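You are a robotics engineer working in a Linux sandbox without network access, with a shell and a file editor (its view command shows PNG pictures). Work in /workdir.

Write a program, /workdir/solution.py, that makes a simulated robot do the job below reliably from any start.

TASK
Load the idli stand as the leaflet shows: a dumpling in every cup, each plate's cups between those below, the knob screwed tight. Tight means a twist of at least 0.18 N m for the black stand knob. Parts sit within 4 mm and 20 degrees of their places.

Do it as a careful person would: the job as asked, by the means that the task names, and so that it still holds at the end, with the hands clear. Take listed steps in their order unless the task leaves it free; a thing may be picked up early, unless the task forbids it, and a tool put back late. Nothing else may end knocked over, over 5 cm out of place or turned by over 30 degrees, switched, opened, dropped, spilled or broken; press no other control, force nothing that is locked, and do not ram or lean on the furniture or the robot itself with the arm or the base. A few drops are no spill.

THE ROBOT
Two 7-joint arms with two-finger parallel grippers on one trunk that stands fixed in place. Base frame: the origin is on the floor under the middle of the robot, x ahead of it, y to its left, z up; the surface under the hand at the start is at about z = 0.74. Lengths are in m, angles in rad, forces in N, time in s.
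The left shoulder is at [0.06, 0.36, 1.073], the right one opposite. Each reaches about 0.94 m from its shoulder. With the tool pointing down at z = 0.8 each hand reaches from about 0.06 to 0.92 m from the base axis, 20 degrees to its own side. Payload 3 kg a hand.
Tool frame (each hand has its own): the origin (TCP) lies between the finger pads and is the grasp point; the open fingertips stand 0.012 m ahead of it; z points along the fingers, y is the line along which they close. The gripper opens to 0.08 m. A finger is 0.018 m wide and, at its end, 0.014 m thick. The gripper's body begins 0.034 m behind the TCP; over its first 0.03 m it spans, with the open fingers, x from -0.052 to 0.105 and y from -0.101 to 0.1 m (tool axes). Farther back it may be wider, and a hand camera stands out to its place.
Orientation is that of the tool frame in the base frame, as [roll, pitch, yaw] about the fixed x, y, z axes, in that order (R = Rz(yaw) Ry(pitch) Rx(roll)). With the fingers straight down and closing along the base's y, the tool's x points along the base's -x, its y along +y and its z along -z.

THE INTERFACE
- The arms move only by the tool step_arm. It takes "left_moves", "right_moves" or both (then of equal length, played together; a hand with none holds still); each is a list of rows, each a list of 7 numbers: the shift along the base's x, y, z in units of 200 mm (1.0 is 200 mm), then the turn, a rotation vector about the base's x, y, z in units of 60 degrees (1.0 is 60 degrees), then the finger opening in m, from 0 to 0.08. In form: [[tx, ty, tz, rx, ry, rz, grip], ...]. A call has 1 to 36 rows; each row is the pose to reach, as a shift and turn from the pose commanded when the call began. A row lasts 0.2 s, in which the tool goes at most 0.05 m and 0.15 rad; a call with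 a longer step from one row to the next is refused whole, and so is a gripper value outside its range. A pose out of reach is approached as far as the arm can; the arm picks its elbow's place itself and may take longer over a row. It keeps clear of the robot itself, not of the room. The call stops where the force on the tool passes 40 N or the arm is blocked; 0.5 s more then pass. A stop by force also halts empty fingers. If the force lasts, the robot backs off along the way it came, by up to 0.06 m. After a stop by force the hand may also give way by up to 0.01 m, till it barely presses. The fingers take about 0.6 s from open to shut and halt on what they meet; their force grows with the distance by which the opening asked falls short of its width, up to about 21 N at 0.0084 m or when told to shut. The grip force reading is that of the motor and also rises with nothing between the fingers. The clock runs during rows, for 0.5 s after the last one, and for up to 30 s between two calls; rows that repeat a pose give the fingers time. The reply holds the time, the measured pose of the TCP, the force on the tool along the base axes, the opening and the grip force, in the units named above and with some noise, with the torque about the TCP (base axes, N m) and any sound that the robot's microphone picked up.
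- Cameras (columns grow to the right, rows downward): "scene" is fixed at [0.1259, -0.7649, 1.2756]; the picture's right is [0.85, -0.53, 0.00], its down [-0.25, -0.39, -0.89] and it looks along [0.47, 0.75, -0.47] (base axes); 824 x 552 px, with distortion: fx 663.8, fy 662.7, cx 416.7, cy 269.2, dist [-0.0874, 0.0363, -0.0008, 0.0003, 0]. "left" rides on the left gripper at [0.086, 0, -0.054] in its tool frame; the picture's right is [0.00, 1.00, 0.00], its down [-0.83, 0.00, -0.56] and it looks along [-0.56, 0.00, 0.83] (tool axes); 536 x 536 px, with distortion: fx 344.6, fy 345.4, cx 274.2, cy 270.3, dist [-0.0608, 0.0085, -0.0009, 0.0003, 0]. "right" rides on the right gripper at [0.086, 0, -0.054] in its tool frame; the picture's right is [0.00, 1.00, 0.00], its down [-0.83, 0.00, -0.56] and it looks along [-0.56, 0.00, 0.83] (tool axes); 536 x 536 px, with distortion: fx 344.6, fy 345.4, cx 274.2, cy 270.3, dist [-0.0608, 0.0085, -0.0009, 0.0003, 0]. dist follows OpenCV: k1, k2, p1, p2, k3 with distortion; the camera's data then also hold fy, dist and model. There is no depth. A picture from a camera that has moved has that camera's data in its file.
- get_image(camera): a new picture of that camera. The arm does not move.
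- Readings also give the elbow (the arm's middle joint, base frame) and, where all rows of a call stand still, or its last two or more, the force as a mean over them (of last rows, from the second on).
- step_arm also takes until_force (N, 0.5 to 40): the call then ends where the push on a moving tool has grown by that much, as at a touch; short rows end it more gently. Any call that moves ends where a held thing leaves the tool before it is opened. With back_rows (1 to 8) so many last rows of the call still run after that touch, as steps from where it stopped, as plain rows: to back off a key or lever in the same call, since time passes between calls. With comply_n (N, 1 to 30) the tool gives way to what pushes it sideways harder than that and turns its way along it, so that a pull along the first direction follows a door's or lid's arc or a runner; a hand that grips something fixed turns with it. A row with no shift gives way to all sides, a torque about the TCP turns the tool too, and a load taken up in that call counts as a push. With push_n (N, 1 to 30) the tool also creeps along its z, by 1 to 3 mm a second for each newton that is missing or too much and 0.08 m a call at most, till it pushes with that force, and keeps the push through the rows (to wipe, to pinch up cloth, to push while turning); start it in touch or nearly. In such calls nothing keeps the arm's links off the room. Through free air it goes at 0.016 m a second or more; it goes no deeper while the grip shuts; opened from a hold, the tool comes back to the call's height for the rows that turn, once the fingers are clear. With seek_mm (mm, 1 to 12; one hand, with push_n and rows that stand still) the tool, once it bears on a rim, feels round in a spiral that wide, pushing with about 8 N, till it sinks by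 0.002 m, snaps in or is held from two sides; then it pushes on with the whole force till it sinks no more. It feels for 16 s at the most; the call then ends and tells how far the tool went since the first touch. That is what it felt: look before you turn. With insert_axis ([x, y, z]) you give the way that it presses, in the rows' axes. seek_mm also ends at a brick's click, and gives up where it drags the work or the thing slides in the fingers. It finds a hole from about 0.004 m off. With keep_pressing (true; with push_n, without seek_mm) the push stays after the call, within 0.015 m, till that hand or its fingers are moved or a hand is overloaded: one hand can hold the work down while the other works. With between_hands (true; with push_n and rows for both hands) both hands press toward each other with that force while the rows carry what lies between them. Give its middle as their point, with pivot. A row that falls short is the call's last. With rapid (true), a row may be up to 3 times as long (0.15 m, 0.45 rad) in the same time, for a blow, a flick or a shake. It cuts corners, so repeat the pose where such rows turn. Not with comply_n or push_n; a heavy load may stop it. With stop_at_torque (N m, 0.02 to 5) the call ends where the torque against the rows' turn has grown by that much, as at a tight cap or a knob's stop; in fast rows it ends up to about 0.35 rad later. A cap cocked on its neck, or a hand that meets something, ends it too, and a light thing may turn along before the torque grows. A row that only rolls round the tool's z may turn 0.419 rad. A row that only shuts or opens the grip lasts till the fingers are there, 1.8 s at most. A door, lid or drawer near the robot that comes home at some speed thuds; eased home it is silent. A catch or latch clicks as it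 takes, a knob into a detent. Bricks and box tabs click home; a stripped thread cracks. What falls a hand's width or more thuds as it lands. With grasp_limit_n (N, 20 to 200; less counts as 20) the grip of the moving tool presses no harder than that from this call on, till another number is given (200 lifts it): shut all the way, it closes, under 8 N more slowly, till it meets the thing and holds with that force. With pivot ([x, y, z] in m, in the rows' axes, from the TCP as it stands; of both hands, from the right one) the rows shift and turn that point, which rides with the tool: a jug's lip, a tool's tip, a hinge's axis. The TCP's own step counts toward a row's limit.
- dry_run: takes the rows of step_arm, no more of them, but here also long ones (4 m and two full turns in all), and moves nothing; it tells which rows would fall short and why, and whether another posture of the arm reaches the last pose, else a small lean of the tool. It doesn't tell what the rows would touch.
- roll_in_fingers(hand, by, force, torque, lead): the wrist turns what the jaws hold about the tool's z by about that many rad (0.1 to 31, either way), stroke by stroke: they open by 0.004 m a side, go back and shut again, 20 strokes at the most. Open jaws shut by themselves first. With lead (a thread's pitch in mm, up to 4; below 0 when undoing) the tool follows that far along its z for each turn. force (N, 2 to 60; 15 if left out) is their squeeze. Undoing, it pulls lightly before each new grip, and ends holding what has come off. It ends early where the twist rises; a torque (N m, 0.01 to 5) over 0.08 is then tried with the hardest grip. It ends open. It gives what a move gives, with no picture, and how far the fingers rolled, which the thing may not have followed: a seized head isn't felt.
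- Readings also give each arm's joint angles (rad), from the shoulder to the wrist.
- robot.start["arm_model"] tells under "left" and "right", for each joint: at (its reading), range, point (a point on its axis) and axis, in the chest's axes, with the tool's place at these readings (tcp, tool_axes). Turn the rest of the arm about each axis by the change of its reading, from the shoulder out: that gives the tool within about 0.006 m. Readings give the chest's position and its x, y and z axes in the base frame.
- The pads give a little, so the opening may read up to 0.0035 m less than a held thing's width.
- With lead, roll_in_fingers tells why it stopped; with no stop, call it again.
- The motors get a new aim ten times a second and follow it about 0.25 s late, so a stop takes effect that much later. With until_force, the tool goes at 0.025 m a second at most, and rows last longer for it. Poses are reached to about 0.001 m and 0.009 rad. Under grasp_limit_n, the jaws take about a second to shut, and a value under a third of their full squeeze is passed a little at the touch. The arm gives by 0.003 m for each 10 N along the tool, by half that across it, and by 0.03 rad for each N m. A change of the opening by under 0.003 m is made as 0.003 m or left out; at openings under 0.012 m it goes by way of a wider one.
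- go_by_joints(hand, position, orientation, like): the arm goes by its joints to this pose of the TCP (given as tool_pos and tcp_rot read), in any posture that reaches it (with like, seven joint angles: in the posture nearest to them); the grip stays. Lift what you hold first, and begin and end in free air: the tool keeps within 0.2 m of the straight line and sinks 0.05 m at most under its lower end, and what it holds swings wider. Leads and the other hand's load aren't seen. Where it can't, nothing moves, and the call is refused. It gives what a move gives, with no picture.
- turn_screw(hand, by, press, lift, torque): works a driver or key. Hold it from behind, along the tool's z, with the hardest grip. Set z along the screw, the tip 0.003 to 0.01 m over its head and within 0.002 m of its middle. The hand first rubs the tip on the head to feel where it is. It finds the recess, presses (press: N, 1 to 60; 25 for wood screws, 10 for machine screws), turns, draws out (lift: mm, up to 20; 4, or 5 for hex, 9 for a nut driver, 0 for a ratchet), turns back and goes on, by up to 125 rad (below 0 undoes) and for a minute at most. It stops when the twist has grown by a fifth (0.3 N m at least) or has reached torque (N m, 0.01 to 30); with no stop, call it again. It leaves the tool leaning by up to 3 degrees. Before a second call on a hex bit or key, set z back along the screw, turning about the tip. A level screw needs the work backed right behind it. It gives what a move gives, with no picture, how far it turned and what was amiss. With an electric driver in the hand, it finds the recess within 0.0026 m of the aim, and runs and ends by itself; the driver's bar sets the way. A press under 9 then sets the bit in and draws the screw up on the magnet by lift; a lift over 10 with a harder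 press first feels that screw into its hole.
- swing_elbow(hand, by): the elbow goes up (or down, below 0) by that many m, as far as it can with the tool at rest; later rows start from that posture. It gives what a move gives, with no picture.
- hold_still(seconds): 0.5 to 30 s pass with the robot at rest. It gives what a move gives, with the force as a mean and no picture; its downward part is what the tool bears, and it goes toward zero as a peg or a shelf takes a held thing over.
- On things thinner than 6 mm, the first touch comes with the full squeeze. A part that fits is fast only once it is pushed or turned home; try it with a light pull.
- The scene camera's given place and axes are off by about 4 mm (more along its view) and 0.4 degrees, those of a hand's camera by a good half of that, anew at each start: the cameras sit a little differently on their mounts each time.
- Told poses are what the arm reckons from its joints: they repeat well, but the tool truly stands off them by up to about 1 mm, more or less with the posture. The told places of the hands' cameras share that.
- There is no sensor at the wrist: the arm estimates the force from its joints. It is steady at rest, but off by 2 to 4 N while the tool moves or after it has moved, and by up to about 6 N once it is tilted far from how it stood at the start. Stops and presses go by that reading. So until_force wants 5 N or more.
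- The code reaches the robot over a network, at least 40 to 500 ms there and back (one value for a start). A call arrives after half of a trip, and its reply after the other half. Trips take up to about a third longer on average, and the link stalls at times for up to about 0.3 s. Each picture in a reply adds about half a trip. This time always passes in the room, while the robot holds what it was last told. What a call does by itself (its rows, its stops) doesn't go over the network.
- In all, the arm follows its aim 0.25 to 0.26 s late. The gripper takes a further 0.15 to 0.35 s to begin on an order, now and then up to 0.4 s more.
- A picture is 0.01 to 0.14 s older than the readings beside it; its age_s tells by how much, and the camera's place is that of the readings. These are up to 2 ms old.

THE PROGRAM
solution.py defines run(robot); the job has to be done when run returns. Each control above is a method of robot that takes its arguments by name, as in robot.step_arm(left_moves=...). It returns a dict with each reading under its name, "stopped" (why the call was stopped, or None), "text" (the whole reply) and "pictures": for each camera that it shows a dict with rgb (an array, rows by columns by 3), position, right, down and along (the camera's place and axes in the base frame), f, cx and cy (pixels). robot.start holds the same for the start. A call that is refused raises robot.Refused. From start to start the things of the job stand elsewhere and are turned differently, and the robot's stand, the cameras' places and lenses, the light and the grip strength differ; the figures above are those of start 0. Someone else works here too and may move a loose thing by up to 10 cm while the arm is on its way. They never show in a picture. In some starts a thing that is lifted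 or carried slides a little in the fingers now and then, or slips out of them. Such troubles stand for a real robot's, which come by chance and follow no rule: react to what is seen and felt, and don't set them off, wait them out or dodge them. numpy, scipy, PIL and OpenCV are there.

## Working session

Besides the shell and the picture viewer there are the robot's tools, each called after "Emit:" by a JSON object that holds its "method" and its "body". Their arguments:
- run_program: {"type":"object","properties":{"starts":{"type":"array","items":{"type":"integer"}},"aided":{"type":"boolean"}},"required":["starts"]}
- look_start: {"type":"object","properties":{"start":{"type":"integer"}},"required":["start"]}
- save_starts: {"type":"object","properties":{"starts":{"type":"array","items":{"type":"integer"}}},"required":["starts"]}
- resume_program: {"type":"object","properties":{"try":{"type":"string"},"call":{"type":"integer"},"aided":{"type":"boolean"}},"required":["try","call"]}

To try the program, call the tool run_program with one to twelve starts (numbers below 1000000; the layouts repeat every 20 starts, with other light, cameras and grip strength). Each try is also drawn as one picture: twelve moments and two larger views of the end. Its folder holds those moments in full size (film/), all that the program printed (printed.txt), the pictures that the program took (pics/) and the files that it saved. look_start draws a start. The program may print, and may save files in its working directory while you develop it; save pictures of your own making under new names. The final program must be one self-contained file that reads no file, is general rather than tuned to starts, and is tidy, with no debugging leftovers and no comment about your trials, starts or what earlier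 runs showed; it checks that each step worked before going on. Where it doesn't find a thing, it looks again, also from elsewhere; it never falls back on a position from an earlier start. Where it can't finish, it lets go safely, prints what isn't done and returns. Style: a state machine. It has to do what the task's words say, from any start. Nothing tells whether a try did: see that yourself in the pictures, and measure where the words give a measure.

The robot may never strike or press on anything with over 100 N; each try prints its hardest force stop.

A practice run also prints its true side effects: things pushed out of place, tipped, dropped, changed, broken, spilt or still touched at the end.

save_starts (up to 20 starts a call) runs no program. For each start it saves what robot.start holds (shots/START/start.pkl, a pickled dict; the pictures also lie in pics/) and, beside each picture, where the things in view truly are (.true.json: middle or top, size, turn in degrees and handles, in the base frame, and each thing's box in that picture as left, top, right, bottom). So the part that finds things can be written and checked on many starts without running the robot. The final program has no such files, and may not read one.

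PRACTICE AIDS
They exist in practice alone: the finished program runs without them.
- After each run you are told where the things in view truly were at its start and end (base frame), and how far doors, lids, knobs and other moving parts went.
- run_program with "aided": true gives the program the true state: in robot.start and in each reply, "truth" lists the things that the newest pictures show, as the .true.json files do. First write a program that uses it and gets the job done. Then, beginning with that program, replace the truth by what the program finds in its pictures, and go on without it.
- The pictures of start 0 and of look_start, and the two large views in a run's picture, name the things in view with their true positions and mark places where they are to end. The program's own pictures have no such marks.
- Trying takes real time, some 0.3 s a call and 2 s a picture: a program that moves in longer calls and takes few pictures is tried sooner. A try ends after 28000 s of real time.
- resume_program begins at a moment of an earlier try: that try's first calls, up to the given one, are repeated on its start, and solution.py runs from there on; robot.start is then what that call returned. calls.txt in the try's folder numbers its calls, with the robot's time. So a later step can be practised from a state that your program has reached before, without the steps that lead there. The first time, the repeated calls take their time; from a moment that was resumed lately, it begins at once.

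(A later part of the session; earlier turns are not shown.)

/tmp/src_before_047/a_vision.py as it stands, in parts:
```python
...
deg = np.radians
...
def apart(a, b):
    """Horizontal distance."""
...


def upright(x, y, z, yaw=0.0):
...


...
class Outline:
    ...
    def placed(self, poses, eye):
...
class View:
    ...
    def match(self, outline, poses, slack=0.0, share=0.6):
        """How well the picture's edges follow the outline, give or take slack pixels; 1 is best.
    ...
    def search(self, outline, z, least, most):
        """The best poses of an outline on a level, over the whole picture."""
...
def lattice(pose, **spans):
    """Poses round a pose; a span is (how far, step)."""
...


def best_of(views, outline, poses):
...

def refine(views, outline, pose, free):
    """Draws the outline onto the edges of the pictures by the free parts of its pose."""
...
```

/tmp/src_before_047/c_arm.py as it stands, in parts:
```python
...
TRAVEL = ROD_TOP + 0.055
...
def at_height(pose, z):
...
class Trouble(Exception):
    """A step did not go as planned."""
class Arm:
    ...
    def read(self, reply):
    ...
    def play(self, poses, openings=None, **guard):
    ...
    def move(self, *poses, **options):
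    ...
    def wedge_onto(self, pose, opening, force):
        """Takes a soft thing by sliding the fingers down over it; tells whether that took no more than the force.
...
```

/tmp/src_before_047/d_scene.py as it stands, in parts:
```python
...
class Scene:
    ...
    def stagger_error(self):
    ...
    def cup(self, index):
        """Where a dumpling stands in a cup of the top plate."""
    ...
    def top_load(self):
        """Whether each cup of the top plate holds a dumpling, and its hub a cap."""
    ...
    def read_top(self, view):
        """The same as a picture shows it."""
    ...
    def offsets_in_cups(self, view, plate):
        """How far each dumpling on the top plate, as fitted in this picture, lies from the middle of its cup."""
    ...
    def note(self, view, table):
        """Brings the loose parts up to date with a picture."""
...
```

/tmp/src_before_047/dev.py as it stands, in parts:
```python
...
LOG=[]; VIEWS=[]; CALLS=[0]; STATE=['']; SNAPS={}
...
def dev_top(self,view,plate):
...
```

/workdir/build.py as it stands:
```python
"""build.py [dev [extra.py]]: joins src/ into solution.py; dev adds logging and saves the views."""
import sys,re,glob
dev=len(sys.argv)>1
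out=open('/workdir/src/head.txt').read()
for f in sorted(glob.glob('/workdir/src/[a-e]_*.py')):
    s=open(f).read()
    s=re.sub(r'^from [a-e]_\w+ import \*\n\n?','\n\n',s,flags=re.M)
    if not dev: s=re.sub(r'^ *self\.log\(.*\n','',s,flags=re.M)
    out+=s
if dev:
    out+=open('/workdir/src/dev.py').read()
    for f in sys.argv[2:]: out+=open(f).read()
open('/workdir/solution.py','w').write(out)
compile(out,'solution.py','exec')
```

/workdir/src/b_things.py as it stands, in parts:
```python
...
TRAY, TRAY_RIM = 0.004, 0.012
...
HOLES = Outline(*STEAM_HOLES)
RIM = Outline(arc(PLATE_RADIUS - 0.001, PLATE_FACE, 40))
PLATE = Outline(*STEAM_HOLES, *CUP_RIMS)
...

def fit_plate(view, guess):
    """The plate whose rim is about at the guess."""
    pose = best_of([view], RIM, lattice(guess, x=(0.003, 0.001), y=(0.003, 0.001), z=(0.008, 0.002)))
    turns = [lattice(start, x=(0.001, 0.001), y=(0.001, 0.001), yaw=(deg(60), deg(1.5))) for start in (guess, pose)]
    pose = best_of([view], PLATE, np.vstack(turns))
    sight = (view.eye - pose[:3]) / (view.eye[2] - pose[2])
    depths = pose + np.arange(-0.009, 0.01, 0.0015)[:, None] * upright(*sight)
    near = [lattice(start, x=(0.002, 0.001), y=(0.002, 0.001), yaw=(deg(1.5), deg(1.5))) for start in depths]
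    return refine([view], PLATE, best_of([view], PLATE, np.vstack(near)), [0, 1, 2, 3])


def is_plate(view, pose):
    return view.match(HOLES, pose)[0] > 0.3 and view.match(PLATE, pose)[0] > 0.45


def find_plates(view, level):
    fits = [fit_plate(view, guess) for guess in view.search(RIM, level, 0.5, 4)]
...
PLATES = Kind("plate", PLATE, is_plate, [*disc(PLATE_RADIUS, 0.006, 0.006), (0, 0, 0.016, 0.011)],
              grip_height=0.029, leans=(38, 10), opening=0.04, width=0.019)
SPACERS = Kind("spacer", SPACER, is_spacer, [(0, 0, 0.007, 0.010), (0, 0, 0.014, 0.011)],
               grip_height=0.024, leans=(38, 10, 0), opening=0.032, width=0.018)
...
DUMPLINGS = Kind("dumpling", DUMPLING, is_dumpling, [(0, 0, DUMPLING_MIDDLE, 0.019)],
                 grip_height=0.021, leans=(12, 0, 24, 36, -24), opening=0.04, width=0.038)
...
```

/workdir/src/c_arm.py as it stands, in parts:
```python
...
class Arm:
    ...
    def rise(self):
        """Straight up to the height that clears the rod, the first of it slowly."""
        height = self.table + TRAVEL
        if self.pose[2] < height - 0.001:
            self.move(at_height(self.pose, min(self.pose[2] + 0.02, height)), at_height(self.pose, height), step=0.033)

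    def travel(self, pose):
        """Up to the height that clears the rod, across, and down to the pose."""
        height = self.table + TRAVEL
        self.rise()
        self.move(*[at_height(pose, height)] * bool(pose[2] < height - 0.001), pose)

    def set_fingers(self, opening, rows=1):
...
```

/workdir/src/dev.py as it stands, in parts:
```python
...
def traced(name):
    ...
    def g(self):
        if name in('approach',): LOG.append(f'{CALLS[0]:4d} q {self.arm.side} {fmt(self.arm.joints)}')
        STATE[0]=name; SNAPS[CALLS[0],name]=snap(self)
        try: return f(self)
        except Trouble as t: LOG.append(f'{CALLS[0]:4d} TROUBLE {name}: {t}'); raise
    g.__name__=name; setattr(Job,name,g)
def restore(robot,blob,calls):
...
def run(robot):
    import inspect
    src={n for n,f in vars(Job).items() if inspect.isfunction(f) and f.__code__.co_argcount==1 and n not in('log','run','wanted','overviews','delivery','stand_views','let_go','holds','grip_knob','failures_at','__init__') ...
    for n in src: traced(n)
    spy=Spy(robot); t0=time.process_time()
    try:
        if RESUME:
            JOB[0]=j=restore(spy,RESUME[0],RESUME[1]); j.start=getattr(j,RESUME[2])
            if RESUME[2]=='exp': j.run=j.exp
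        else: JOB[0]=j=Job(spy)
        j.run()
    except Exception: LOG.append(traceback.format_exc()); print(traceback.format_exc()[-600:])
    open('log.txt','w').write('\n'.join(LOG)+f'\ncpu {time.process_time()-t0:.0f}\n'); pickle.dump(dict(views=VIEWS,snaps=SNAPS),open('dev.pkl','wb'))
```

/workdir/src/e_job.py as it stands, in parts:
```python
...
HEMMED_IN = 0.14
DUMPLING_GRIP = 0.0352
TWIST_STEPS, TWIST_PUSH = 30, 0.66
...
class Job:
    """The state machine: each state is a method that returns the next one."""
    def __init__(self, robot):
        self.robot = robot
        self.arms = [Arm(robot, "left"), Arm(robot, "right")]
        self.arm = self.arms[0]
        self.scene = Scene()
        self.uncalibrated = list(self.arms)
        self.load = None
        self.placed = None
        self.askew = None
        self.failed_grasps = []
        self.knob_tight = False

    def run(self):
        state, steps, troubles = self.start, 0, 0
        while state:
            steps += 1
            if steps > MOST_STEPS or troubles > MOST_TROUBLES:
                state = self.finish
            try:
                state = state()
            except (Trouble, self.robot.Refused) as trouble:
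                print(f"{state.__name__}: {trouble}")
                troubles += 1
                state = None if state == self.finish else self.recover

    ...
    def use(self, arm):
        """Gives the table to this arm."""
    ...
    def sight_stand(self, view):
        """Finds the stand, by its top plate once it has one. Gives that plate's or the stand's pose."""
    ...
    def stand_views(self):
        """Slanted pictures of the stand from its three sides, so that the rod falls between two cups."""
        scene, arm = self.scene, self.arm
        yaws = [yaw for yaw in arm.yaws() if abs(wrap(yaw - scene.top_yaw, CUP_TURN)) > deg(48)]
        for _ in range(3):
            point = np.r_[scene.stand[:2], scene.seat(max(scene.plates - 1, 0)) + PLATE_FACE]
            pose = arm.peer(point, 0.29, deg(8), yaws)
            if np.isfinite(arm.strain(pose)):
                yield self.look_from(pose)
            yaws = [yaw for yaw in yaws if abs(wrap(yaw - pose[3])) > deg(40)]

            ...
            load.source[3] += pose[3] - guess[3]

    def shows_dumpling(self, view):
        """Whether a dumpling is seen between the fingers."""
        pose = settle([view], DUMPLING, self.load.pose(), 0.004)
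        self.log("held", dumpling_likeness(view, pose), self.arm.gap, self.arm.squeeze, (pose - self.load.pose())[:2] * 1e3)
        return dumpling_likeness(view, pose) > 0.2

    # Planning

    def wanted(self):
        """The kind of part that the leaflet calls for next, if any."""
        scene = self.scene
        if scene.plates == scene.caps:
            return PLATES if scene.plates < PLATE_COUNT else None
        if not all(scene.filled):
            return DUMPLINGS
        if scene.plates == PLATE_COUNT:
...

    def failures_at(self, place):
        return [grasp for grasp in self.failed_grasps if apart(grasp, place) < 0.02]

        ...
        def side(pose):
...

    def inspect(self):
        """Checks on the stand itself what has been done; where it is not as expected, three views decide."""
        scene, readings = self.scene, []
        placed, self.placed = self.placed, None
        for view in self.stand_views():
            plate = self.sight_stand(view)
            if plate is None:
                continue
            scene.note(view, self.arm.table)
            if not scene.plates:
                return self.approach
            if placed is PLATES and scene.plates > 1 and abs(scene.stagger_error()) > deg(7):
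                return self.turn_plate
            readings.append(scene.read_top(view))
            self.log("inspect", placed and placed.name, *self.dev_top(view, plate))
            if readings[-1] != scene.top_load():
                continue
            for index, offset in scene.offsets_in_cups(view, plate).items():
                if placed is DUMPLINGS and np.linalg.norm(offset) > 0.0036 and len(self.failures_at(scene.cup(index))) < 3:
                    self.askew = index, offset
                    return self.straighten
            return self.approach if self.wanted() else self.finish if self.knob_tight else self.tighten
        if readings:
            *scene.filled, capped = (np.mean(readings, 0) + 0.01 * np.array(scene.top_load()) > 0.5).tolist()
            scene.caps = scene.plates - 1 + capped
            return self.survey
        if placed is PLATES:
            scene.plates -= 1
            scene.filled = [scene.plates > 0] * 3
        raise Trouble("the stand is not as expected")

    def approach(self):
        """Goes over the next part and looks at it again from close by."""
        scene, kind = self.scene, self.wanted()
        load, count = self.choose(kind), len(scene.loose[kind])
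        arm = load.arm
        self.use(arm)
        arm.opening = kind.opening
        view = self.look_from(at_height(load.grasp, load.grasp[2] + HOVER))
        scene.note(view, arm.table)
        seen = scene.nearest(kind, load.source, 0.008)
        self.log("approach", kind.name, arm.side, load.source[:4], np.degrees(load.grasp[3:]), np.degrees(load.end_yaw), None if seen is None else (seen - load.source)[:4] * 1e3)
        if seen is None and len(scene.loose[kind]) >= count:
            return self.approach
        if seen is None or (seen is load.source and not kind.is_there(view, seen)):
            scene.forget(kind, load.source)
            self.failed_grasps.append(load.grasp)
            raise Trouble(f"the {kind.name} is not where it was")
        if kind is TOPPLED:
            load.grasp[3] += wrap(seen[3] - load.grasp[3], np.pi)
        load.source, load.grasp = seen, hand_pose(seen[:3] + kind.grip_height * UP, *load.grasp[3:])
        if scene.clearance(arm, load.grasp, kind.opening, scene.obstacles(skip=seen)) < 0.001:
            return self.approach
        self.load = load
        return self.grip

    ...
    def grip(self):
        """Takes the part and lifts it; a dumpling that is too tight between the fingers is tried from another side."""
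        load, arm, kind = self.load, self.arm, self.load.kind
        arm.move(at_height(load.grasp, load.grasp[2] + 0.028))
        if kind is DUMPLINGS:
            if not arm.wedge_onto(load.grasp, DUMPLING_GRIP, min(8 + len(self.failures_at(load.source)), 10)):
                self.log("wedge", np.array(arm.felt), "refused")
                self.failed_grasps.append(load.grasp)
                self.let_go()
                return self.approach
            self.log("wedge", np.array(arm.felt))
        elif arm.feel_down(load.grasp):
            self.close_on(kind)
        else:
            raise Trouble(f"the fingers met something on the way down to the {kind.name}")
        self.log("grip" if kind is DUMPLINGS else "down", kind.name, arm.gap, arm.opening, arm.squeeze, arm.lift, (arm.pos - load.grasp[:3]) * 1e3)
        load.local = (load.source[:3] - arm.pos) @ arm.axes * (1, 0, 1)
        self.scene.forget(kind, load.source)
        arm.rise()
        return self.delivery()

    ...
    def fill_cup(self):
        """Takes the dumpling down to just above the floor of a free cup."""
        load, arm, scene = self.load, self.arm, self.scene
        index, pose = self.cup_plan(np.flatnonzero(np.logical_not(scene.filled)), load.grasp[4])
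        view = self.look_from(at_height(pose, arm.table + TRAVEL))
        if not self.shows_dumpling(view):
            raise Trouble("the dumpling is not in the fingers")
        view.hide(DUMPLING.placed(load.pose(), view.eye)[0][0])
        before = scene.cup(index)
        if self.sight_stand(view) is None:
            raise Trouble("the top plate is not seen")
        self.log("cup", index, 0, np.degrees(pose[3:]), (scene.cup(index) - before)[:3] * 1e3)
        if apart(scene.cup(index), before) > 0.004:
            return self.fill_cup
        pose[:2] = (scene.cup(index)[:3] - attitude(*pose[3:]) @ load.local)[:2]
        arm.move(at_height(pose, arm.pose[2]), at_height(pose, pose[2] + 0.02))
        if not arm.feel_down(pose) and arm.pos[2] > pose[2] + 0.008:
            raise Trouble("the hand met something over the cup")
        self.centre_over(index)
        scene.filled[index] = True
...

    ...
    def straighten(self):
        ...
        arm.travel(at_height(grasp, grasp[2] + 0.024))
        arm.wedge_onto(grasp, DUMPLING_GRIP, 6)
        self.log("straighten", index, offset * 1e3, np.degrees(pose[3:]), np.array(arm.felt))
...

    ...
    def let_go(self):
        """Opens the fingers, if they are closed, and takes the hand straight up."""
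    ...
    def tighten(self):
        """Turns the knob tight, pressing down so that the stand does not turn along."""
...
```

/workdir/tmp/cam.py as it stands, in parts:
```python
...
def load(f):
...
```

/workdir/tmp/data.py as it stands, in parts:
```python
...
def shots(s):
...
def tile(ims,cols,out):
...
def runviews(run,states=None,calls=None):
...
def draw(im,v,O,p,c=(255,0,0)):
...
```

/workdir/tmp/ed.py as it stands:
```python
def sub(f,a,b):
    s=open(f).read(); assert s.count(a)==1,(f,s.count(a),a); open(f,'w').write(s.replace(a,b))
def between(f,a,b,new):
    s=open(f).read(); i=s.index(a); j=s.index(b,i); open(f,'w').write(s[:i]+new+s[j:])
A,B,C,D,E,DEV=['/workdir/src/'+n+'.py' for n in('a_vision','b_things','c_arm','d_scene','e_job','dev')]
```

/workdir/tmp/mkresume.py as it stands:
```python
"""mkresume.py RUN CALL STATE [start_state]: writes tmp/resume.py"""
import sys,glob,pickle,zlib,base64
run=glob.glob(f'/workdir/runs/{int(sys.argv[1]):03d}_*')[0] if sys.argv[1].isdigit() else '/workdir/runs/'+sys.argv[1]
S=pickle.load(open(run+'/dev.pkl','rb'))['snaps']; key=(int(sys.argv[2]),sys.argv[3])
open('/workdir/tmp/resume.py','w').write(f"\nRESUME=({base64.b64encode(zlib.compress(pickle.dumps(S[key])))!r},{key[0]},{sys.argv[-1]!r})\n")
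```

```bash
cd /workdir; cat > tmp/t61.py <<'E'
import glob,re,numpy as np,sys
import matplotlib; matplotlib.use('Agg')
E
python -c "import matplotlib" 2>&1; cat > tmp/t61.py <<'E'
import glob,re,numpy as np,sys,cv2
num=lambda l:[float(x) for x in re.findall(r'-?\d+\.?\d*(?:e-?\d+)?',l)]
R=[]
for f in sorted(glob.glob('/workdir/runs/0[45]*/log.txt')):
    L=open(f).read().splitlines(); yaw=None; cur=None
    for l in L:
        if ' inspect ' in l and ' yaw ' in l:
            y=float(re.search(r'yaw (\S+)',l).group(1))
            if cur: cur['dyaw']=y-yaw; R.append(cur); cur=None
            yaw=y
        if ' idle ' in l: n=num(l); cur=dict(f=f.split('/')[3],side=l.split()[2],yaw=n[1],idle=np.array(n[4:]),tw=[],z=[],push=[])
        if re.match(r' *\d+ twist ',l) and cur: n=num(l); cur['tw'].append(n[1]); cur['z'].append(n[3]); cur['push'].append(n[4])
W,H=260,150; im=np.full((H*((len(R)+6)//7),W*7,3),255,np.uint8)
for k,r in enumerate(R):
    x0,y0=k%7*W,k//7*H; P=lambda i,v:(int(x0+10+i*8),int(y0+105-v*200))
    for v,c in((0,(0,0,0)),(0.18,(0,160,0))): cv2.line(im,P(0,v),P(30,v),c)
    for a,c in((r['idle']-r['idle'].mean(),(255,150,80)),(r['tw'],(0,0,255))): cv2.polylines(im,[np.array([P(i,v) for i,v in enumerate(a)])],False,c)
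    cv2.putText(im,f"{r['f']} {r['side'][0]} d{r['dyaw']:.0f} i{r['idle'].mean():.2f} p{np.mean(r['push']):.0f}",(x0+4,y0+12),0,0.42,(0,0,0))
cv2.imwrite('/workdir/tmp/o.png',im); print(len(R))
I=np.array([r['idle'] for r in R if len(r['idle'])==30]); print('idle mean',I.mean(),'sd of means',I.mean(1).std(),'sd',I.std(), 'acf',[round(np.mean((I[:,k:]-I.mean())*(I[:,:30-k]-I.mean()))/I.var(),2) for k in (1,2,4,8,12,16,20)])
E
python tmp/t61.py
```

```text
Traceback (most recent call last):
  File "<string>", line 1, in <module>
    import matplotlib
ModuleNotFoundError: No module named 'matplotlib'
32
idle mean -0.002083333333333335 sd of means 0.07021123881228386 sd 0.09872749391914876 acf [np.float64(0.65), np.float64(0.59), np.float64(0.5), np.float64(0.47), np.float64(0.48), np.float64(0.43), np.float64(0.4)]
```

View /workdir/tmp/o.png

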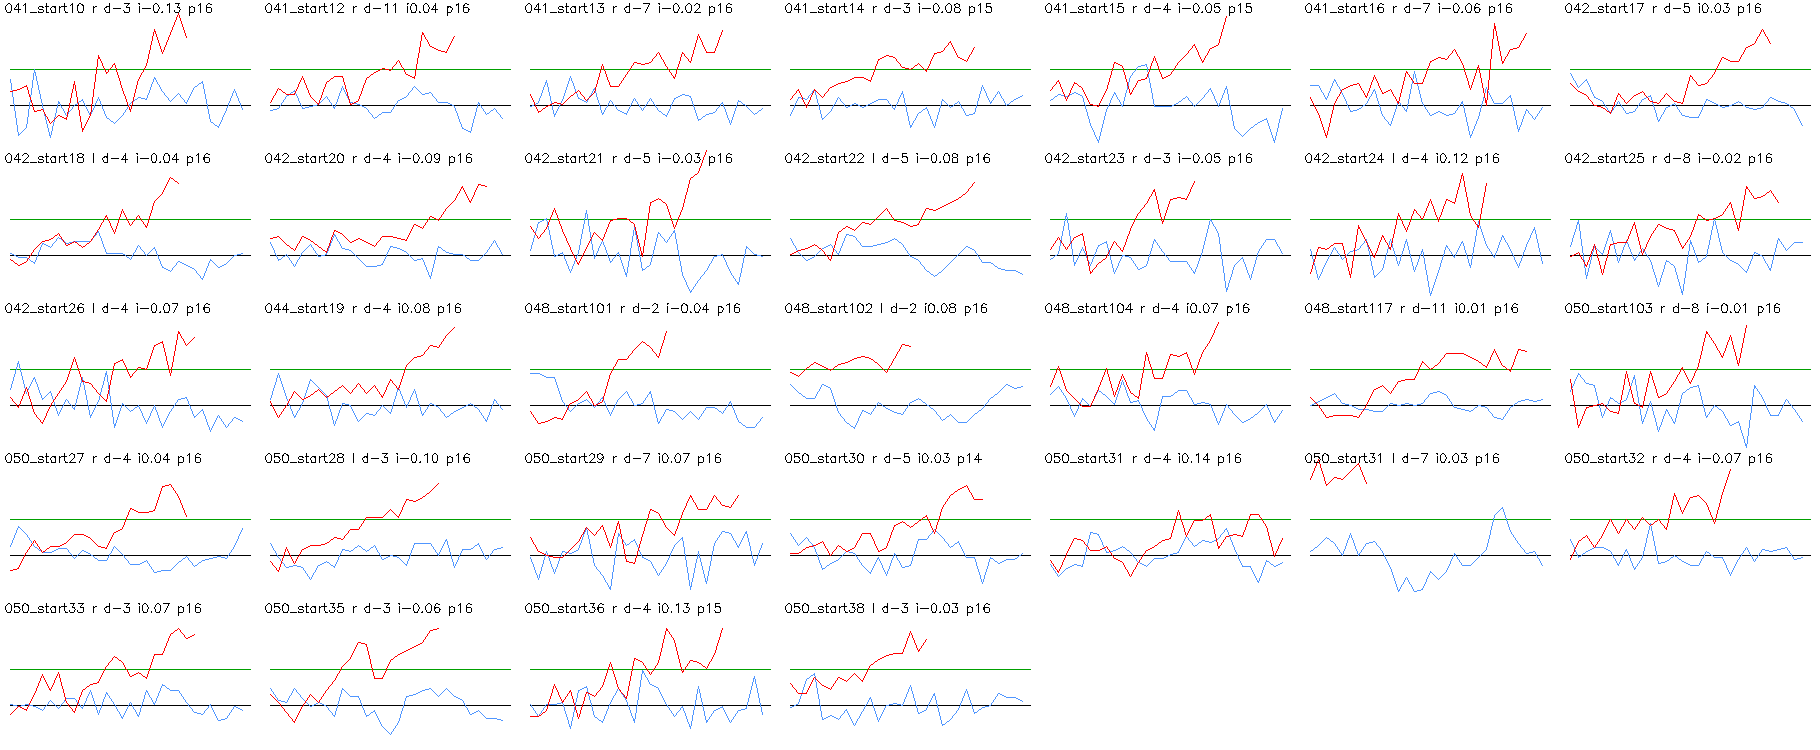

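```bash
cd /workdir; tail -n 5 runs/048_start102/log.txt | cut -c1-150; python - <<'E'
import pickle
S=pickle.load(open('/workdir/runs/048_start102/dev.pkl','rb'))['snaps']; print(list(S)[-6:])
E
cat > tmp/x8.py <<'E'

def exp(self):
    global is_tight
    is_tight=lambda t:False
    for n in range(3):
        try: self.tighten()
        except Trouble as t: self.let_go()
        self.inspect()
Job.exp=exp
E
```

```text
 609 twist 0.2913 0.2363 929.2 14.8 0.0324
 612 eased 929.2 -0.3
 615 inspect None dz -1.607 yaw 55.33 at [517 46.8] [0.778] [0.799 0.899 0.679] off [1.42 1.19 1.76] collar -0.04049 knob 0.8199 1111
 615 true None [1.18 1.06 1.29] plate [516 47 890] -35 0
cpu 239
[(540, 'sight'), (542, 'screw_on'), (552, 'inspect'), (557, 'tighten'), (612, 'inspect'), (615, 'finish')]
```

```bash
cd /workdir; python tmp/mkresume.py 048_start102 612 inspect exp && python build.py dev tmp/x8.py tmp/resume.py
```

```text
(no output)
```

Emit:
{"method": "resume_program", "body": {"try": "048_start102", "call": 612}}

```text
start 102: the program ran to its end; ended at 1534 s after 72 calls; force stops 0; side effects: none; picture: runs/051_start102/film.png
truly, at the start (base frame, m): idli stand middle [0.514, 0.046, 0.826], turned -90.0 degrees; idli plate middle [0.42, 0.425, 0.756], turned -89.0 degrees; rice dumpling middle [0.474, 0.299, 0.761], turned -89.0 degrees; rice dumpling middle [0.549, 0.3, 0.761], turned -39.0 degrees; rice dumpling middle [0.624, 0.301, 0.761], turned 11.0 degrees; steel spacer middle [0.384, 0.296, 0.754], turned -89.0 degrees; idli plate middle [0.422, -0.294, 0.756], turned -73.0 degrees; rice dumpling middle [0.47, -0.165, 0.761], turned -68.0 degrees; rice dumpling middle [0.545, -0.163, 0.761], turned -18.0 degrees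; rice dumpling middle [0.62, -0.161, 0.761], turned 32.0 degrees; steel spacer middle [0.38, -0.166, 0.754], turned -88.0 degrees; idli plate middle [0.594, 0.428, 0.756], turned -59.0 degrees; rice dumpling middle [0.486, 0.212, 0.761], turned 123.0 degrees; rice dumpling middle [0.55, 0.23, 0.761], turned 1.0 degrees; rice dumpling middle [0.621, 0.218, 0.761], turned 36.0 degrees; steel spacer middle [0.41, 0.055, 0.75], turned 136.0 degrees
truly, at the end (base frame, m): idli plate middle [0.517, 0.05, 0.89], turned -77.0 degrees; rice dumpling middle [0.487, 0.081, 0.897], turned -156.0 degrees; rice dumpling middle [0.504, 0.009, 0.897], turned -114.0 degrees; rice dumpling middle [0.561, 0.058, 0.897], turned -7.0 degrees; idli plate middle [0.516, 0.05, 0.81], turned -75.0 degrees; rice dumpling middle [0.474, 0.04, 0.857], turned 179.0 degrees; idli plate middle [0.516, 0.05, 0.85], turned -136.0 degrees; idli plate middle [0.517, 0.049, 0.77], turned 106.0 degrees; black stand knob middle [0.517, 0.05, 0.916], turned -35.0 degrees; idli stand leaflet middle [0.823, 0.098, 0.873], turned -90.0 degrees; red tray middle [0.507, -0.217, 0.746], turned -88.0 degrees
96, in g
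    try: return f(self)
                ~^^^^^^
  File "solution.py", line 1531, in exp
    self.inspect()
    ~~~~~~~~~~~~^^
  File "solution.py", line 1496, in g
    try: return f(self)
                ~^^^^^^
  File "solution.py", line 1120, in inspect
    for view in self.stand_views():
                ~~~~~~~~~~~~~~~~^^
  File "solution.py", line 950, in stand_views
    pose = arm.peer(point, 0.29, deg(8), yaws)
  File "solution.py", line 651, in peer
    return min(poses, key=lambda pose: self.strain(pose) + 0.2 * abs(pose[3] - now))
ValueError: min() iterable argument is empty
```

```bash
cd /workdir; cat > tmp/tw.py <<'E'
import re,sys,glob,numpy as np
num=lambda l:[float(x) for x in re.findall(r'-?\d+\.?\d*(?:e-?\d+)?',l)]
for f in sorted(glob.glob(f'/workdir/runs/{sys.argv[1]}/log.txt')):
    print(f); tw=[];z=[]
    for l in open(f):
        if re.match(r' *\d+ twist ',l): tw.append(num(l)[1]); z.append(num(l)[3]); continue
        if tw: print('   tw',np.round(np.array(tw)*100).astype(int).tolist(),'z',z[0],z[-1]); tw=[];z=[]
        if ' idle ' in l: print(l[:50])
        elif 'inspect None' in l or 'heard' in l or 'TROUBLE' in l or 'Trace' in l or 'rolled' in l: print(l[:150].rstrip())
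E
python tmp/tw.py '051_*'
```

```text
/workdir/runs/051_start102/log.txt
 645 idle left 15 0.1143 0.04326 [0.07 0.06 0.06 0
   tw [24, 26, 23, 25, 31, 39, 41, 38, 36, 34, 38, 38, 33, 29, 32, 28, 30, 33, 33, 28, 36, 32, 28, 26, 24, 32, 34] z 926.6 922.9
 677 TROUBLE tighten: the left arm stopped: the pose was not reached
 682 inspect None dz -1.453 yaw 12.77 at [517 48.2] [0.794] [0.834 0.675 0.316] off [2.52 1.54 3.24] collar 0.1593 knob 0.8392 1111
 684 inspect None dz -1.491 yaw 12.78 at [518 49.6] [0.823] [0.537 0.886 0.831] off [1.05 0.517 0.666] collar 0.04725 knob 0.848 1111
Traceback (most recent call last):
```

```bash
cd /workdir; head -n 6 runs/051_start102/log.txt | cut -c1-150; grep -E "grip knob|rolled" runs/048_start102/log.txt runs/050*/log.txt | cut -c1-120; grep -E "twist" runs/051_start102/log.txt | awk '{printf "%s/%s ", $5,$6}'; tail -n 12 runs/051_start102/calls.txt | cut -c1-200
```

```text
 645 idle left 15 0.1143 0.04326 [0.07 0.06 0.06 0.13 0.16 0.13 0.1 0.13 0.18 0.17 0.21 0.1 0.15 0.12 0.18 0.16 0.15 0.16 0.09 0.06 0.05 0.1 0.06 0.05
 648 grip knob 0.0333 0 29.3 [515 49.1 928]
 650 twist 0.2357 0.2357 926.6 14.7 0.0333
 651 twist 0.2557 0.2457 926.5 16.2 0.0333
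 652 twist 0.2257 0.239 926.4 15.9 0.0333
 653 twist 0.2457 0.2407 925.9 17.5 0.033
runs/048_start102/log.txt: 539 grip knob 0.0327 0 30.1 [396 -95.7 770]
runs/048_start102/log.txt: 552 rolled [514 47.6 930] the twist at the wrist rose to the torque asked for
runs/048_start102/log.txt: 592 grip knob 0.0327 0 30.1 [516 48.1 930]
runs/050_start103/log.txt: 706 grip knob 0.0325 0 38.8 [395 -133 771]
runs/050_start103/log.txt: 719 rolled [538 18.2 934] the twist at the wrist rose to the torque asked for
runs/050_start103/log.txt: 757 grip knob 0.0325 0 39.1 [537 18.1 930]
runs/050_start27/log.txt: 680 grip knob 0.0326 0 40.9 [384 -107 772]
runs/050_start27/log.txt: 695 rolled [491 68.2 934] the twist at the wrist rose to the torque asked for
runs/050_start27/log.txt: 733 grip knob 0.0325 0 40.5 [491 68.4 932]
runs/050_start28/log.txt: 601 grip knob 0.0323 0 40.1 [382 -144 770]
runs/050_start28/log.txt: 614 rolled [548 -3.5 932] the twist at the wrist rose to the torque asked for
runs/050_start28/log.txt: 654 grip knob 0.0323 0 40 [548 -3.5 931]
runs/050_start29/log.txt: 507 grip knob 0.0325 0 29.9 [431 -95.1 771]
runs/050_start29/log.txt: 522 rolled [592 64.8 932] the twist at the wrist rose to the torque asked for
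runs/050_start29/log.txt: 560 grip knob 0.0328 0 30.1 [592 64.4 931]
runs/050_start30/log.txt: 516 grip knob 0.0329 0 21.4 [423 -154 770]
runs/050_start30/log.txt: 531 rolled [588 21.5 932] the twist at the wrist rose to the torque asked for
runs/050_start30/log.txt: 569 grip knob 0.0329 0 21.2 [588 21.4 930]
runs/050_start31/log.txt: 563 grip knob 0.0325 0 37.6 [382 -94 772]
runs/050_start31/log.txt: 576 rolled [494 62 934] the twist at the wrist rose to the torque asked for
runs/050_start31/log.txt: 614 grip knob 0.0324 0 37.9 [494 63.7 931]
runs/050_start31/log.txt: 703 grip knob 0.0325 0 38 [494 64.2 931]
runs/050_start32/log.txt: 589 grip knob 0.0327 0 40.1 [338 -148 771]
runs/050_start32/log.txt: 602 rolled [472 20.6 932] the twist at the wrist rose to the torque asked for
runs/050_start32/log.txt: 640 grip knob 0.0327 0 40.2 [472 22.1 930]
runs/050_start33/log.txt: 551 grip knob 0.0329 0 28.1 [417 -93.9 772]
runs/050_start33/log.txt: 568 rolled [511 72.2 935] the twist at the wrist rose to the torque asked for
runs/050_start33/log.txt: 606 grip knob 0.0325 0 27.6 [511 72.6 932]
runs/050_start35/log.txt: 575 grip knob 0.0327 0 35 [442 -103 771]
runs/050_start35/log.txt: 588 rolled [573 72.6 932] the twist at the wrist rose to the torque asked for
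runs/050_start35/log.txt: 626 grip knob 0.0324 0 34.7 [573 71.8 930]
runs/050_start36/log.txt: 537 grip knob 0.0327 0 29.2 [400 -151 771]
runs/050_start36/log.txt: 549 rolled [512 11.8 934] the twist at the wrist rose to the torque asked for
runs/050_start36/log.txt: 587 grip knob 0.0327 0 29.7 [512 10.6 931]
runs/050_start38/log.txt: 519 grip knob 0.0326 0 31.8 [434 -93.9 772]
runs/050_start38/log.txt: 532 rolled [573 39.2 931] the twist at the wrist rose to the torque asked for
runs/050_start38/log.txt: 570 grip knob 0.0326 0 31.8 [572 38.5 931]
926.6/14.7 926.5/16.2 926.4/15.9 925.9/17.5 925.5/15.8 925.3/15.8 925.2/15.4 925/14.8 924.9/15.1 924.5/17.6 924.5/15.3 924.4/15.7 924.3/15.3 924.3/17.1 924.2/14.5 924.1/17.4 924.1/15.8 924/17 924.1/17.2 924/16.9 924/14.3 923.9/17.4 923.7/16.8 923.6/15.7 923.2/16.2 923.1/15.2 922.9/17 673 1512.4 s step_arm
674 1514.1 s step_arm
675 1515.8 s step_arm
676 1517.5 s step_arm
677 1518.6 s step_arm
678 1520.6 s step_arm
679 1521.9 s step_arm
680 1523.3 s step_arm
681 1525.4 s step_arm
682 1525.8 s get_image
683 1533.7 s step_arm
684 1534.1 s get_image
```

```bash
cd /workdir; python - <<'E'
import pickle,glob,numpy as np
for d in ['runs/051_start102']+sorted(glob.glob('runs/050_*')):
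    V=pickle.load(open(d+'/dev.pkl','rb'))['views']
    E=np.array([(v['pos']-v['scene']['arms'][v['side']=='right']['aim'][0])*1e3 for v in V])
    n=np.linalg.norm(E,axis=1)
    print(d[5:],'median',np.median(n).round(1),'max',n.max().round(1),V[n.argmax()]['state'],V[n.argmax()]['call'],E[n.argmax()].round(1),'last',E[-1].round(1), 'z mean L/R',[E[[v['side']==s for v in V]][:,2].mean().round(1) for s in('left','right') if any(v['side']==s for v in V)])
E
```

```text
051_start102 median 3.3 max 3.4 inspect 682 [-1.5  0.3 -3.1] last [-1.4  0.6 -2.8] z mean L/R [np.float64(-2.9)]
050_start103 median 0.8 max 5.3 inspect 787 [-0.7 -2.1 -4.9] last [-0.7 -2.1 -4.9] z mean L/R [np.float64(0.0), np.float64(0.0)]
050_start27 median 0.7 max 3.0 inspect 763 [-1.1 -1.1 -2.6] last [-1.1 -1.1 -2.6] z mean L/R [np.float64(-0.1), np.float64(0.1)]
050_start28 median 0.7 max 2.8 inspect 683 [-1.2  0.7 -2.4] last [-1.2  0.7 -2.4] z mean L/R [np.float64(-0.1), np.float64(0.1)]
050_start29 median 0.7 max 6.6 inspect 594 [-2.  -1.4 -6.2] last [-2.  -1.4 -6.2] z mean L/R [np.float64(-0.2), np.float64(-0.3)]
050_start30 median 0.7 max 4.1 inspect 601 [-0.8 -1.  -3.9] last [-0.8 -1.  -3.9] z mean L/R [np.float64(0.1), np.float64(0.0)]
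050_start31 median 0.7 max 3.9 inspect 718 [-2.3  1.2 -3. ] last [-2.3  1.2 -3. ] z mean L/R [np.float64(-0.1), np.float64(0.0)]
050_start32 median 0.7 max 4.2 inspect 668 [-1.6 -0.8 -3.8] last [-1.6 -0.8 -3.8] z mean L/R [np.float64(0.2), np.float64(-0.0)]
050_start33 median 0.8 max 4.2 inspect 637 [-1.1 -1.3 -3.9] last [-1.1 -1.3 -3.9] z mean L/R [np.float64(-0.2), np.float64(-0.1)]
050_start34 median 0.9 max 2.6 survey 553 [-1.2  2.3 -0.2] last [-0.1  0.2 -0.2] z mean L/R [np.float64(-0.2), np.float64(-0.0)]
050_start35 median 0.8 max 4.9 inspect 655 [-0.1 -2.  -4.4] last [-0.1 -2.  -4.4] z mean L/R [np.float64(-0.0), np.float64(0.0)]
050_start36 median 0.7 max 5.6 inspect 619 [-0.7 -1.9 -5.2] last [-0.7 -1.9 -5.2] z mean L/R [np.float64(0.1), np.float64(-0.3)]
050_start38 median 0.7 max 4.7 inspect 595 [-1.7 -0.2 -4.4] last [-1.7 -0.2 -4.4] z mean L/R [np.float64(0.3), np.float64(-0.1)]
```

```bash
cd /workdir; cat > tmp/t62.py <<'E'
from data import *
from e_job import *
import re
R=[];ims=[]
for run in sorted(glob.glob('/workdir/runs/050_*')+glob.glob('/workdir/runs/048_*')+glob.glob('/workdir/runs/042_*')):
    n=int(run.split('start')[1])%20; T=[t for t in shots(n)[0]['truth'] if t['name']=='idli plate']
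    calls={int(l.split()[0]) for l in open(run+'/log.txt') if ' approach plate' in l}
    for v in runviews(run.split('/')[-1],calls=calls):
        tcp=v.d['pos']; P=find_plates(v,v.table+TRAY)
        if not P: print(run,v.d['call'],'none'); continue
        p=min(P,key=lambda p:apart(p,tcp)); t=min(T,key=lambda t:apart(t['centre'],p))['centre']
        if apart(t,p)>0.02: continue
        sight=(v.eye-p[:3])/(v.eye[2]-p[2]); g=p+upright(*sight*(v.table+TRAY-p[2]))
        q=refine([v],PLATE,best_of([v],PLATE,lattice(g,x=(0.004,0.001),y=(0.004,0.001),yaw=(deg(6),deg(1.5)))),[0,1,3])
        R.append([(p[2]-v.table-TRAY)*1e3,apart(p,t)*1e3,apart(q,t)*1e3,v.match(PLATE,p)[0],v.match(PLATE,q)[0],v.match(HOLES,p)[0],v.match(HOLES,q)[0]])
        if abs(R[-1][0])>2: 
            print(run[-12:],v.d['call'],np.round(R[-1],2))
            if abs(R[-1][0])>4: im=v.picture['rgb'].copy(); draw(im,v,PLATE,p); draw(im,v,PLATE,q,(0,0,255)); ims.append(im)
R=np.array(R); print(len(R),R.mean(0).round(2),R.std(0).round(2),R.max(0).round(2),R.min(0).round(2))
tile(ims[:4],2,'/workdir/tmp/o.png')
E
python tmp/t62.py
```

```text
/042_start21 381 [2.02 0.25 0.42 0.8  0.71 0.53 0.54]
/050_start28 201 [7.   5.08 0.98 0.48 0.89 0.61 0.92]
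82 [1.05 0.95 0.96 0.87 0.85 0.81 0.8 ] [0.77 1.02 0.9  0.07 0.07 0.19 0.18] [7.   8.22 8.03 0.95 0.95 0.96 0.96] [-0.32  0.17  0.2   0.48  0.66  0.52  0.52]
```

View /workdir/tmp/o.png

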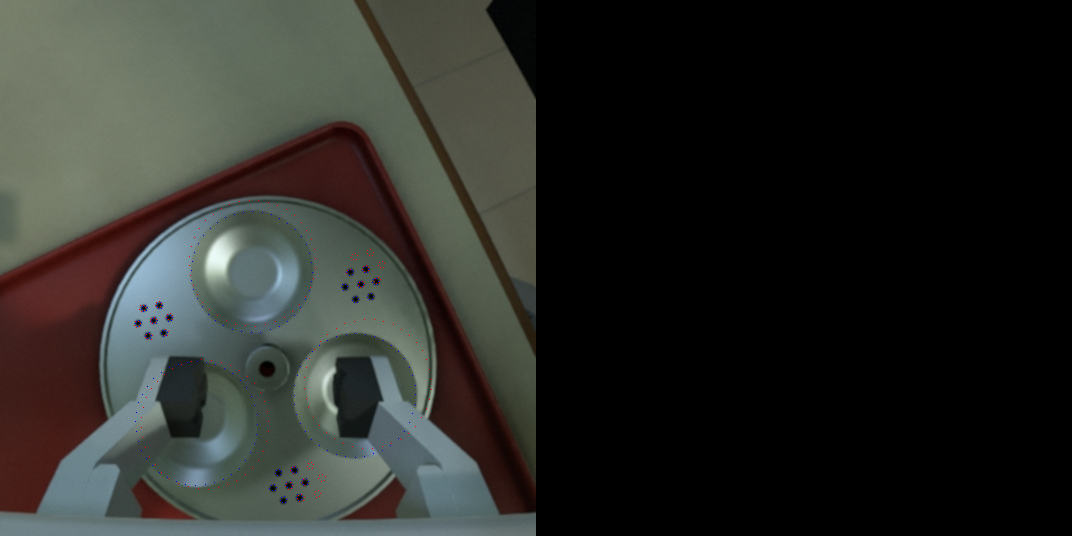

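```bash
cd /workdir; python - <<'E'
import sys; sys.path.insert(0,'tmp')
from ed import *
between(B,'def fit_plate','def is_plate','''def fit_plate(view, guess):
    """The plate whose rim is about at the guess; a middling fit may sit on the wrong holes, so it is sought wider."""
    rim = best_of([view], RIM, lattice(guess, x=(0.003, 0.001), y=(0.003, 0.001), z=(0.008, 0.002)))
    for far in (0.001, 0.003):
        turns = [lattice(start, x=(far, 0.001), y=(far, 0.001), yaw=(deg(60), deg(1.5))) for start in (guess, rim)]
        pose = best_of([view], PLATE, np.vstack(turns))
        sight = (view.eye - pose[:3]) / (view.eye[2] - pose[2])
        depths = pose + np.arange(-0.009, 0.01, 0.0015)[:, None] * upright(*sight)
        near = [lattice(start, x=(0.002, 0.001), y=(0.002, 0.001), yaw=(deg(1.5), deg(1.5))) for start in depths]
        pose = refine([view], PLATE, best_of([view], PLATE, np.vstack(near)), [0, 1, 2, 3])
        if not 0.3 < view.match(PLATE, pose)[0] < 0.62:
            break
    return pose


''')
sub(C,'''        """Straight up to the height that clears the rod, the first of it slowly."""
        height = self.table + TRAVEL
        if self.pose[2] < height - 0.001:
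            self.move(at_height(self.pose, min(self.pose[2] + 0.02, height)), at_height(self.pose, height), step=0.033)
''','''        """Straight up to the height that clears the rod, the first of it slowly.

        After a push the hand may stand off the pose last commanded; in free air that is set right.
        """
        height = self.table + TRAVEL
        if self.pose[2] < height - 0.001:
            self.move(at_height(self.pose, min(self.pose[2] + 0.02, height)), at_height(self.pose, height), step=0.033)
            if np.linalg.norm(self.pos - self.aim[0]) > 0.002:
                self.play([self.pose])
                self.aim = self.pos, self.aim[1]
''')
sub(E,'''        for _ in range(3):
            point = np.r_[scene.stand[:2], scene.seat''','''        while yaws:
            point = np.r_[scene.stand[:2], scene.seat''')
between(E,'    def inspect(self):','    def approach(self):','''    def inspect(self):
        """Checks on the stand itself what has been done; where it is not as expected, all its views decide."""
        scene, expected, readings = self.scene, self.scene.top_load(), []
        placed, self.placed = self.placed, None
        for view in self.stand_views():
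            plate = self.sight_stand(view)
            if plate is None:
                continue
            scene.note(view, self.arm.table)
            if not scene.plates:
                return self.approach
            if placed is PLATES and scene.plates > 1 and abs(scene.stagger_error()) > deg(7):
                return self.turn_plate
            readings.append(scene.read_top(view))
            self.log("inspect", placed and placed.name, *self.dev_top(view, plate))
            if readings[-1] == expected:
                self.askew = self.askew_dumpling(view, plate) if placed is DUMPLINGS else None
                return self.straighten if self.askew else self.next_task()
        if readings:
            *scene.filled, capped = (np.mean(readings, 0) + 0.01 * np.array(expected) > 0.5).tolist()
            scene.caps = scene.plates - 1 + capped
            return self.next_task() if scene.top_load() == expected else self.survey
        if placed is PLATES:
            scene.plates -= 1
            scene.filled = [scene.plates > 0] * 3
        raise Trouble("the stand is not as expected")

''')
sub(E,'''    def failures_at(self''','''    def next_task(self):
        return self.approach if self.wanted() else self.finish if self.knob_tight else self.tighten

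    def failures_at(self''')
sub(E,'''    # Planning
''','''    def askew_dumpling(self, view, plate):
        """A cup whose dumpling lies too far off its middle, with that offset, if there is one."""
        for index, offset in self.scene.offsets_in_cups(view, plate).items():
            if np.linalg.norm(offset) > 0.0036 and len(self.failures_at(self.scene.cup(index))) < 3:
                return index, offset
        return None

    # Planning
''')
sub(E,'''            if not arm.wedge_onto(load.grasp, DUMPLING_GRIP, min(8 + len(self.failures_at(load.source)), 10)):
                self.log("wedge", np.array(arm.felt), "refused")
                self.failed_grasps.append(load.grasp)
''','''            if not arm.wedge_onto(load.grasp, self.dumpling_grip, 9 if self.failures_at(load.source) else 8):
                self.log("wedge", np.array(arm.felt), "refused", self.dumpling_grip)
                self.failed_grasps.append(load.grasp)
                self.dumpling_grip = min(self.dumpling_grip + 0.0004, WIDEST_GRIP)
''')
sub(E,'a dumpling that is too tight between the fingers is tried from another side."""','a dumpling that sits too tight is tried again, wider and from another side."""')
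sub(E,'''        if not self.shows_dumpling(view):
            raise''','''        if not self.shows_dumpling(view):
            self.dumpling_grip = NARROWEST_GRIP
            raise''')
sub(E,'DUMPLING_GRIP = 0.0352','NARROWEST_GRIP, WIDEST_GRIP = 0.0352, 0.0368')
sub(E,'arm.wedge_onto(grasp, DUMPLING_GRIP, 6)','arm.wedge_onto(grasp, NARROWEST_GRIP, 6)')
sub(E,'''        self.failed_grasps = []
''','''        self.failed_grasps = []
        self.dumpling_grip = NARROWEST_GRIP
''')
sub(E,'except (Trouble, self.robot.Refused) as trouble:','except Exception as trouble:')
sub(DEV,"'failures_at','__init__')","'failures_at','__init__','next_task')")
sub(DEV,"        except Trouble as t: LOG.append(f'{CALLS[0]:4d} TROUBLE {name}: {t}'); raise","        except Trouble as t: LOG.append(f'{CALLS[0]:4d} TROUBLE {name}: {t}'); raise\n        except Exception: LOG.append('TROUBLE '+traceback.format_exc()); raise")
E
sed -i "s/for run in sorted(glob.glob('\/workdir\/runs\/050_\*').*/for run in sorted(glob.glob('\/workdir\/runs\/050_start2*')):/" tmp/t62.py; python tmp/t62.py 2>&1 | head -5
```

```text
10 [1.16 1.44 1.5  0.89 0.85 0.76 0.75] [0.23 2.28 2.2  0.04 0.05 0.2  0.19] [1.52 8.22 8.03 0.94 0.92 0.96 0.94] [0.81 0.26 0.39 0.84 0.79 0.53 0.53]
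Traceback (most recent call last):
  File "/workdir/tmp/t62.py", line 20, in <module>
    tile(ims[:4],2,'/workdir/tmp/o.png')
    ~~~~^^^^^^^^^^^^^^^^^^^^^^^^^^^^^^^^
```

```bash
cd /workdir; awk '$1>=398 && $1<=409' runs/050_start34/log.txt | cut -c1-140; python - <<'E'
import pickle
S=pickle.load(open('/workdir/runs/050_start34/dev.pkl','rb'))['snaps']; print([k for k in S if 390<k[0]<410])
E
grep -E "^ *(17[0-6]|45[5-9]|46[01]) " runs/050_start32/log.txt | cut -c1-120
```

```text
 399 inspect dumpling dz -0.7714 yaw 0.8042 at [466 60.9] [0.889] [0.851 0.705 0.659] off [0.995 1.6 0.916] collar 0.07737 knob 0.1881 1110
 399 q right [-0.042 0.307 0.887 1.9 -0.389 0.967 -2.29]
 402 approach spacer right [0.34 -0.149 0.744 0] [-70 38] -70 [0.552 0.397 0 0]
 406 grip spacer 0.016 0 37.3 [340 -149 767]
 406 down spacer 0.016 0 37.3 -1.4 [-0.762 -0.572 -0.252]
 407   ! grip step_arm stopped in row 7 (right hand): the held thing left the tool; the commanded pose is now the measured one [] [([1.8, -3
 407 TROUBLE grip: the right arm stopped: stopped in row 7 (right hand): the held thing left the tool; the commanded pose is now the measure
 408   ! recover step_arm None ['heard: thud, thud'] [([1.6, -3.1, -0.9], 0.0, 26.3, 0.9094)]
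[(394, 'release'), (397, 'inspect'), (399, 'approach'), (402, 'grip'), (407, 'recover')]
 171 approach plate left [0.373 0.365 0.742 0.0133] [-35 38] -95.76 [0.61 -3.39 2.57 -1.15]
 175 grip plate 0.018 0 40.3 [374 362 774]
 175 down plate 0.018 0 40.3 3.2 [0.546 -0.101 0.295]
 176   ! grip step_arm stopped in row 4 (left hand): the held thing left the tool; the commanded pose is now the measure
 176 TROUBLE grip: the left arm stopped: stopped in row 4 (left hand): the held thing left the tool; the commanded pose 
 456 approach plate right [0.541 -0.354 0.742 0.733] [-75 38] -57.06 [-0.393 3.21 3.24 0.804]
 460 grip plate 0.0171 0 39.6 [540 -351 774]
 460 down plate 0.0171 0 39.6 1.2 [-1.07 0.493 0.203]
 461   ! grip step_arm stopped in row 4 (right hand): the held thing left the tool; the commanded pose is now the measur
 461 TROUBLE grip: the right arm stopped: stopped in row 4 (right hand): the held thing left the tool; the commanded pos
```

```bash
cd /workdir; cat > tmp/x9.py <<'E'

SPACERS.grip_height=0.0175
def exp(self):
    state=self.approach
    while state not in (self.thread,): state=state()
Job.exp=exp
E
python tmp/mkresume.py 050_start34 399 approach exp && python build.py dev tmp/x9.py tmp/resume.py
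```

```text
(no output)
```

Emit:
{"method": "resume_program", "body": {"try": "050_start34", "call": 399}}

```text
start 34: the program ran to its end; ended at 776 s after 8 calls; force stops 0; side effects: none; picture: runs/052_start34/film.png
truly, at the start (base frame, m): idli stand middle [0.466, 0.062, 0.826], turned -66.0 degrees; idli plate middle [0.357, 0.434, 0.756], turned -91.0 degrees; rice dumpling middle [0.408, 0.307, 0.761], turned -91.0 degrees; rice dumpling middle [0.483, 0.306, 0.761], turned -41.0 degrees; rice dumpling middle [0.558, 0.305, 0.761], turned 9.0 degrees; steel spacer middle [0.318, 0.306, 0.754], turned -91.0 degrees; idli plate middle [0.376, -0.278, 0.756], turned -76.0 degrees; rice dumpling middle [0.43, -0.152, 0.761], turned -71.0 degrees; rice dumpling middle [0.505, -0.153, 0.761], turned -21.0 degrees; rice dumpling middle [0.58, -0.154, 0.761], turned 29.0 degrees; steel spacer middle [0.34, -0.148, 0.754], turned -91.0 degrees; idli plate middle [0.531, 0.432, 0.756], turned -61.0 degrees; rice dumpling middle [0.418, 0.227, 0.761], turned -88.0 degrees; rice dumpling middle [0.482, 0.236, 0.761], turned -1.0 degrees; rice dumpling middle [0.557, 0.235, 0.761], turned 49.0 degrees; steel spacer middle [0.359, 0.21, 0.754], turned 25.0 degrees
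truly, at the end (base frame, m): idli stand middle [0.467, 0.061, 0.826], turned -66.0 degrees; idli plate middle [0.357, 0.434, 0.756], turned -91.0 degrees; rice dumpling middle [0.408, 0.307, 0.761], turned -91.0 degrees; rice dumpling middle [0.483, 0.306, 0.761], turned -41.0 degrees; rice dumpling middle [0.558, 0.305, 0.761], turned 9.0 degrees; idli plate middle [0.467, 0.061, 0.77], turned -89.0 degrees; rice dumpling middle [0.511, 0.062, 0.857], turned -75.0 degrees; rice dumpling middle [0.445, 0.099, 0.857], turned 45.0 degrees; rice dumpling middle [0.445, 0.023, 0.857], turned -135.0 degrees; steel spacer middle [0.341, -0.111, 0.752], turned 60.0 degrees; idli plate middle [0.466, 0.061, 0.85], turned -89.0 degrees; rice dumpling middle [0.489, 0.024, 0.817], turned -139.0 degrees; rice dumpling middle [0.489, 0.1, 0.817], turned 80.0 degrees; rice dumpling middle [0.424, 0.061, 0.817], turned -130.0 degrees; idli plate middle [0.467, 0.062, 0.81], turned -29.0 degrees; rice dumpling middle [0.512, 0.062, 0.777], turned -34.0 degrees
         ~^^^^^^
  File "solution.py", line 1223, in grip
    arm.rise()
    ~~~~~~~~^^
  File "solution.py", line 543, in rise
    self.move(at_height(self.pose, min(self.pose[2] + 0.02, height)), at_height(self.pose, height), step=0.033)
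    ~~~~~~~~~^^^^^^^^^^^^^^^^^^^^^^^^^^^^^^^^^^^^^^^^^^^^^^^^^^^^^^^^^^^^^^^^^^^^^^^^^^^^^^^^^^^^^^^^^^^^^^^^^^
  File "solution.py", line 524, in move
    raise Trouble(f"the {self.side} arm stopped: {stopped}")
<run_path>.Trouble: the right arm stopped: stopped in row 7 (right hand): the held thing left the tool; the commanded pose is now the measured one
```

```bash
cd /workdir; head -n 12 runs/052_start34/log.txt | cut -c1-250
```

```text
 399 q right [-0.044 0.307 0.887 1.9 -0.389 0.965 -2.3]
 402 approach spacer right [0.34 -0.149 0.744 0] [-70 38] -70 [0.573 0.371 0 0]
 406 grip spacer 0.0162 0 37.4 [340 -149 761]
 406 down spacer 0.0162 0 37.4 -0.9 [-0.582 -0.347 -0.352]
 407   ! grip step_arm stopped in row 7 (right hand): the held thing left the tool; the commanded pose is now the measured one [] [([1.1, -1.4, -2.4], 0.0, 26.4, 0.9071)]
 407 TROUBLE grip: the right arm stopped: stopped in row 7 (right hand): the held thing left the tool; the commanded pose is now the measured one
 407 TROUBLE exp: the right arm stopped: stopped in row 7 (right hand): the held thing left the tool; the commanded pose is now the measured one
Traceback (most recent call last):
  File "solution.py", line 1541, in run
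    j.run()
    ~~~~~^^
  File "solution.py", line 1515, in g
```

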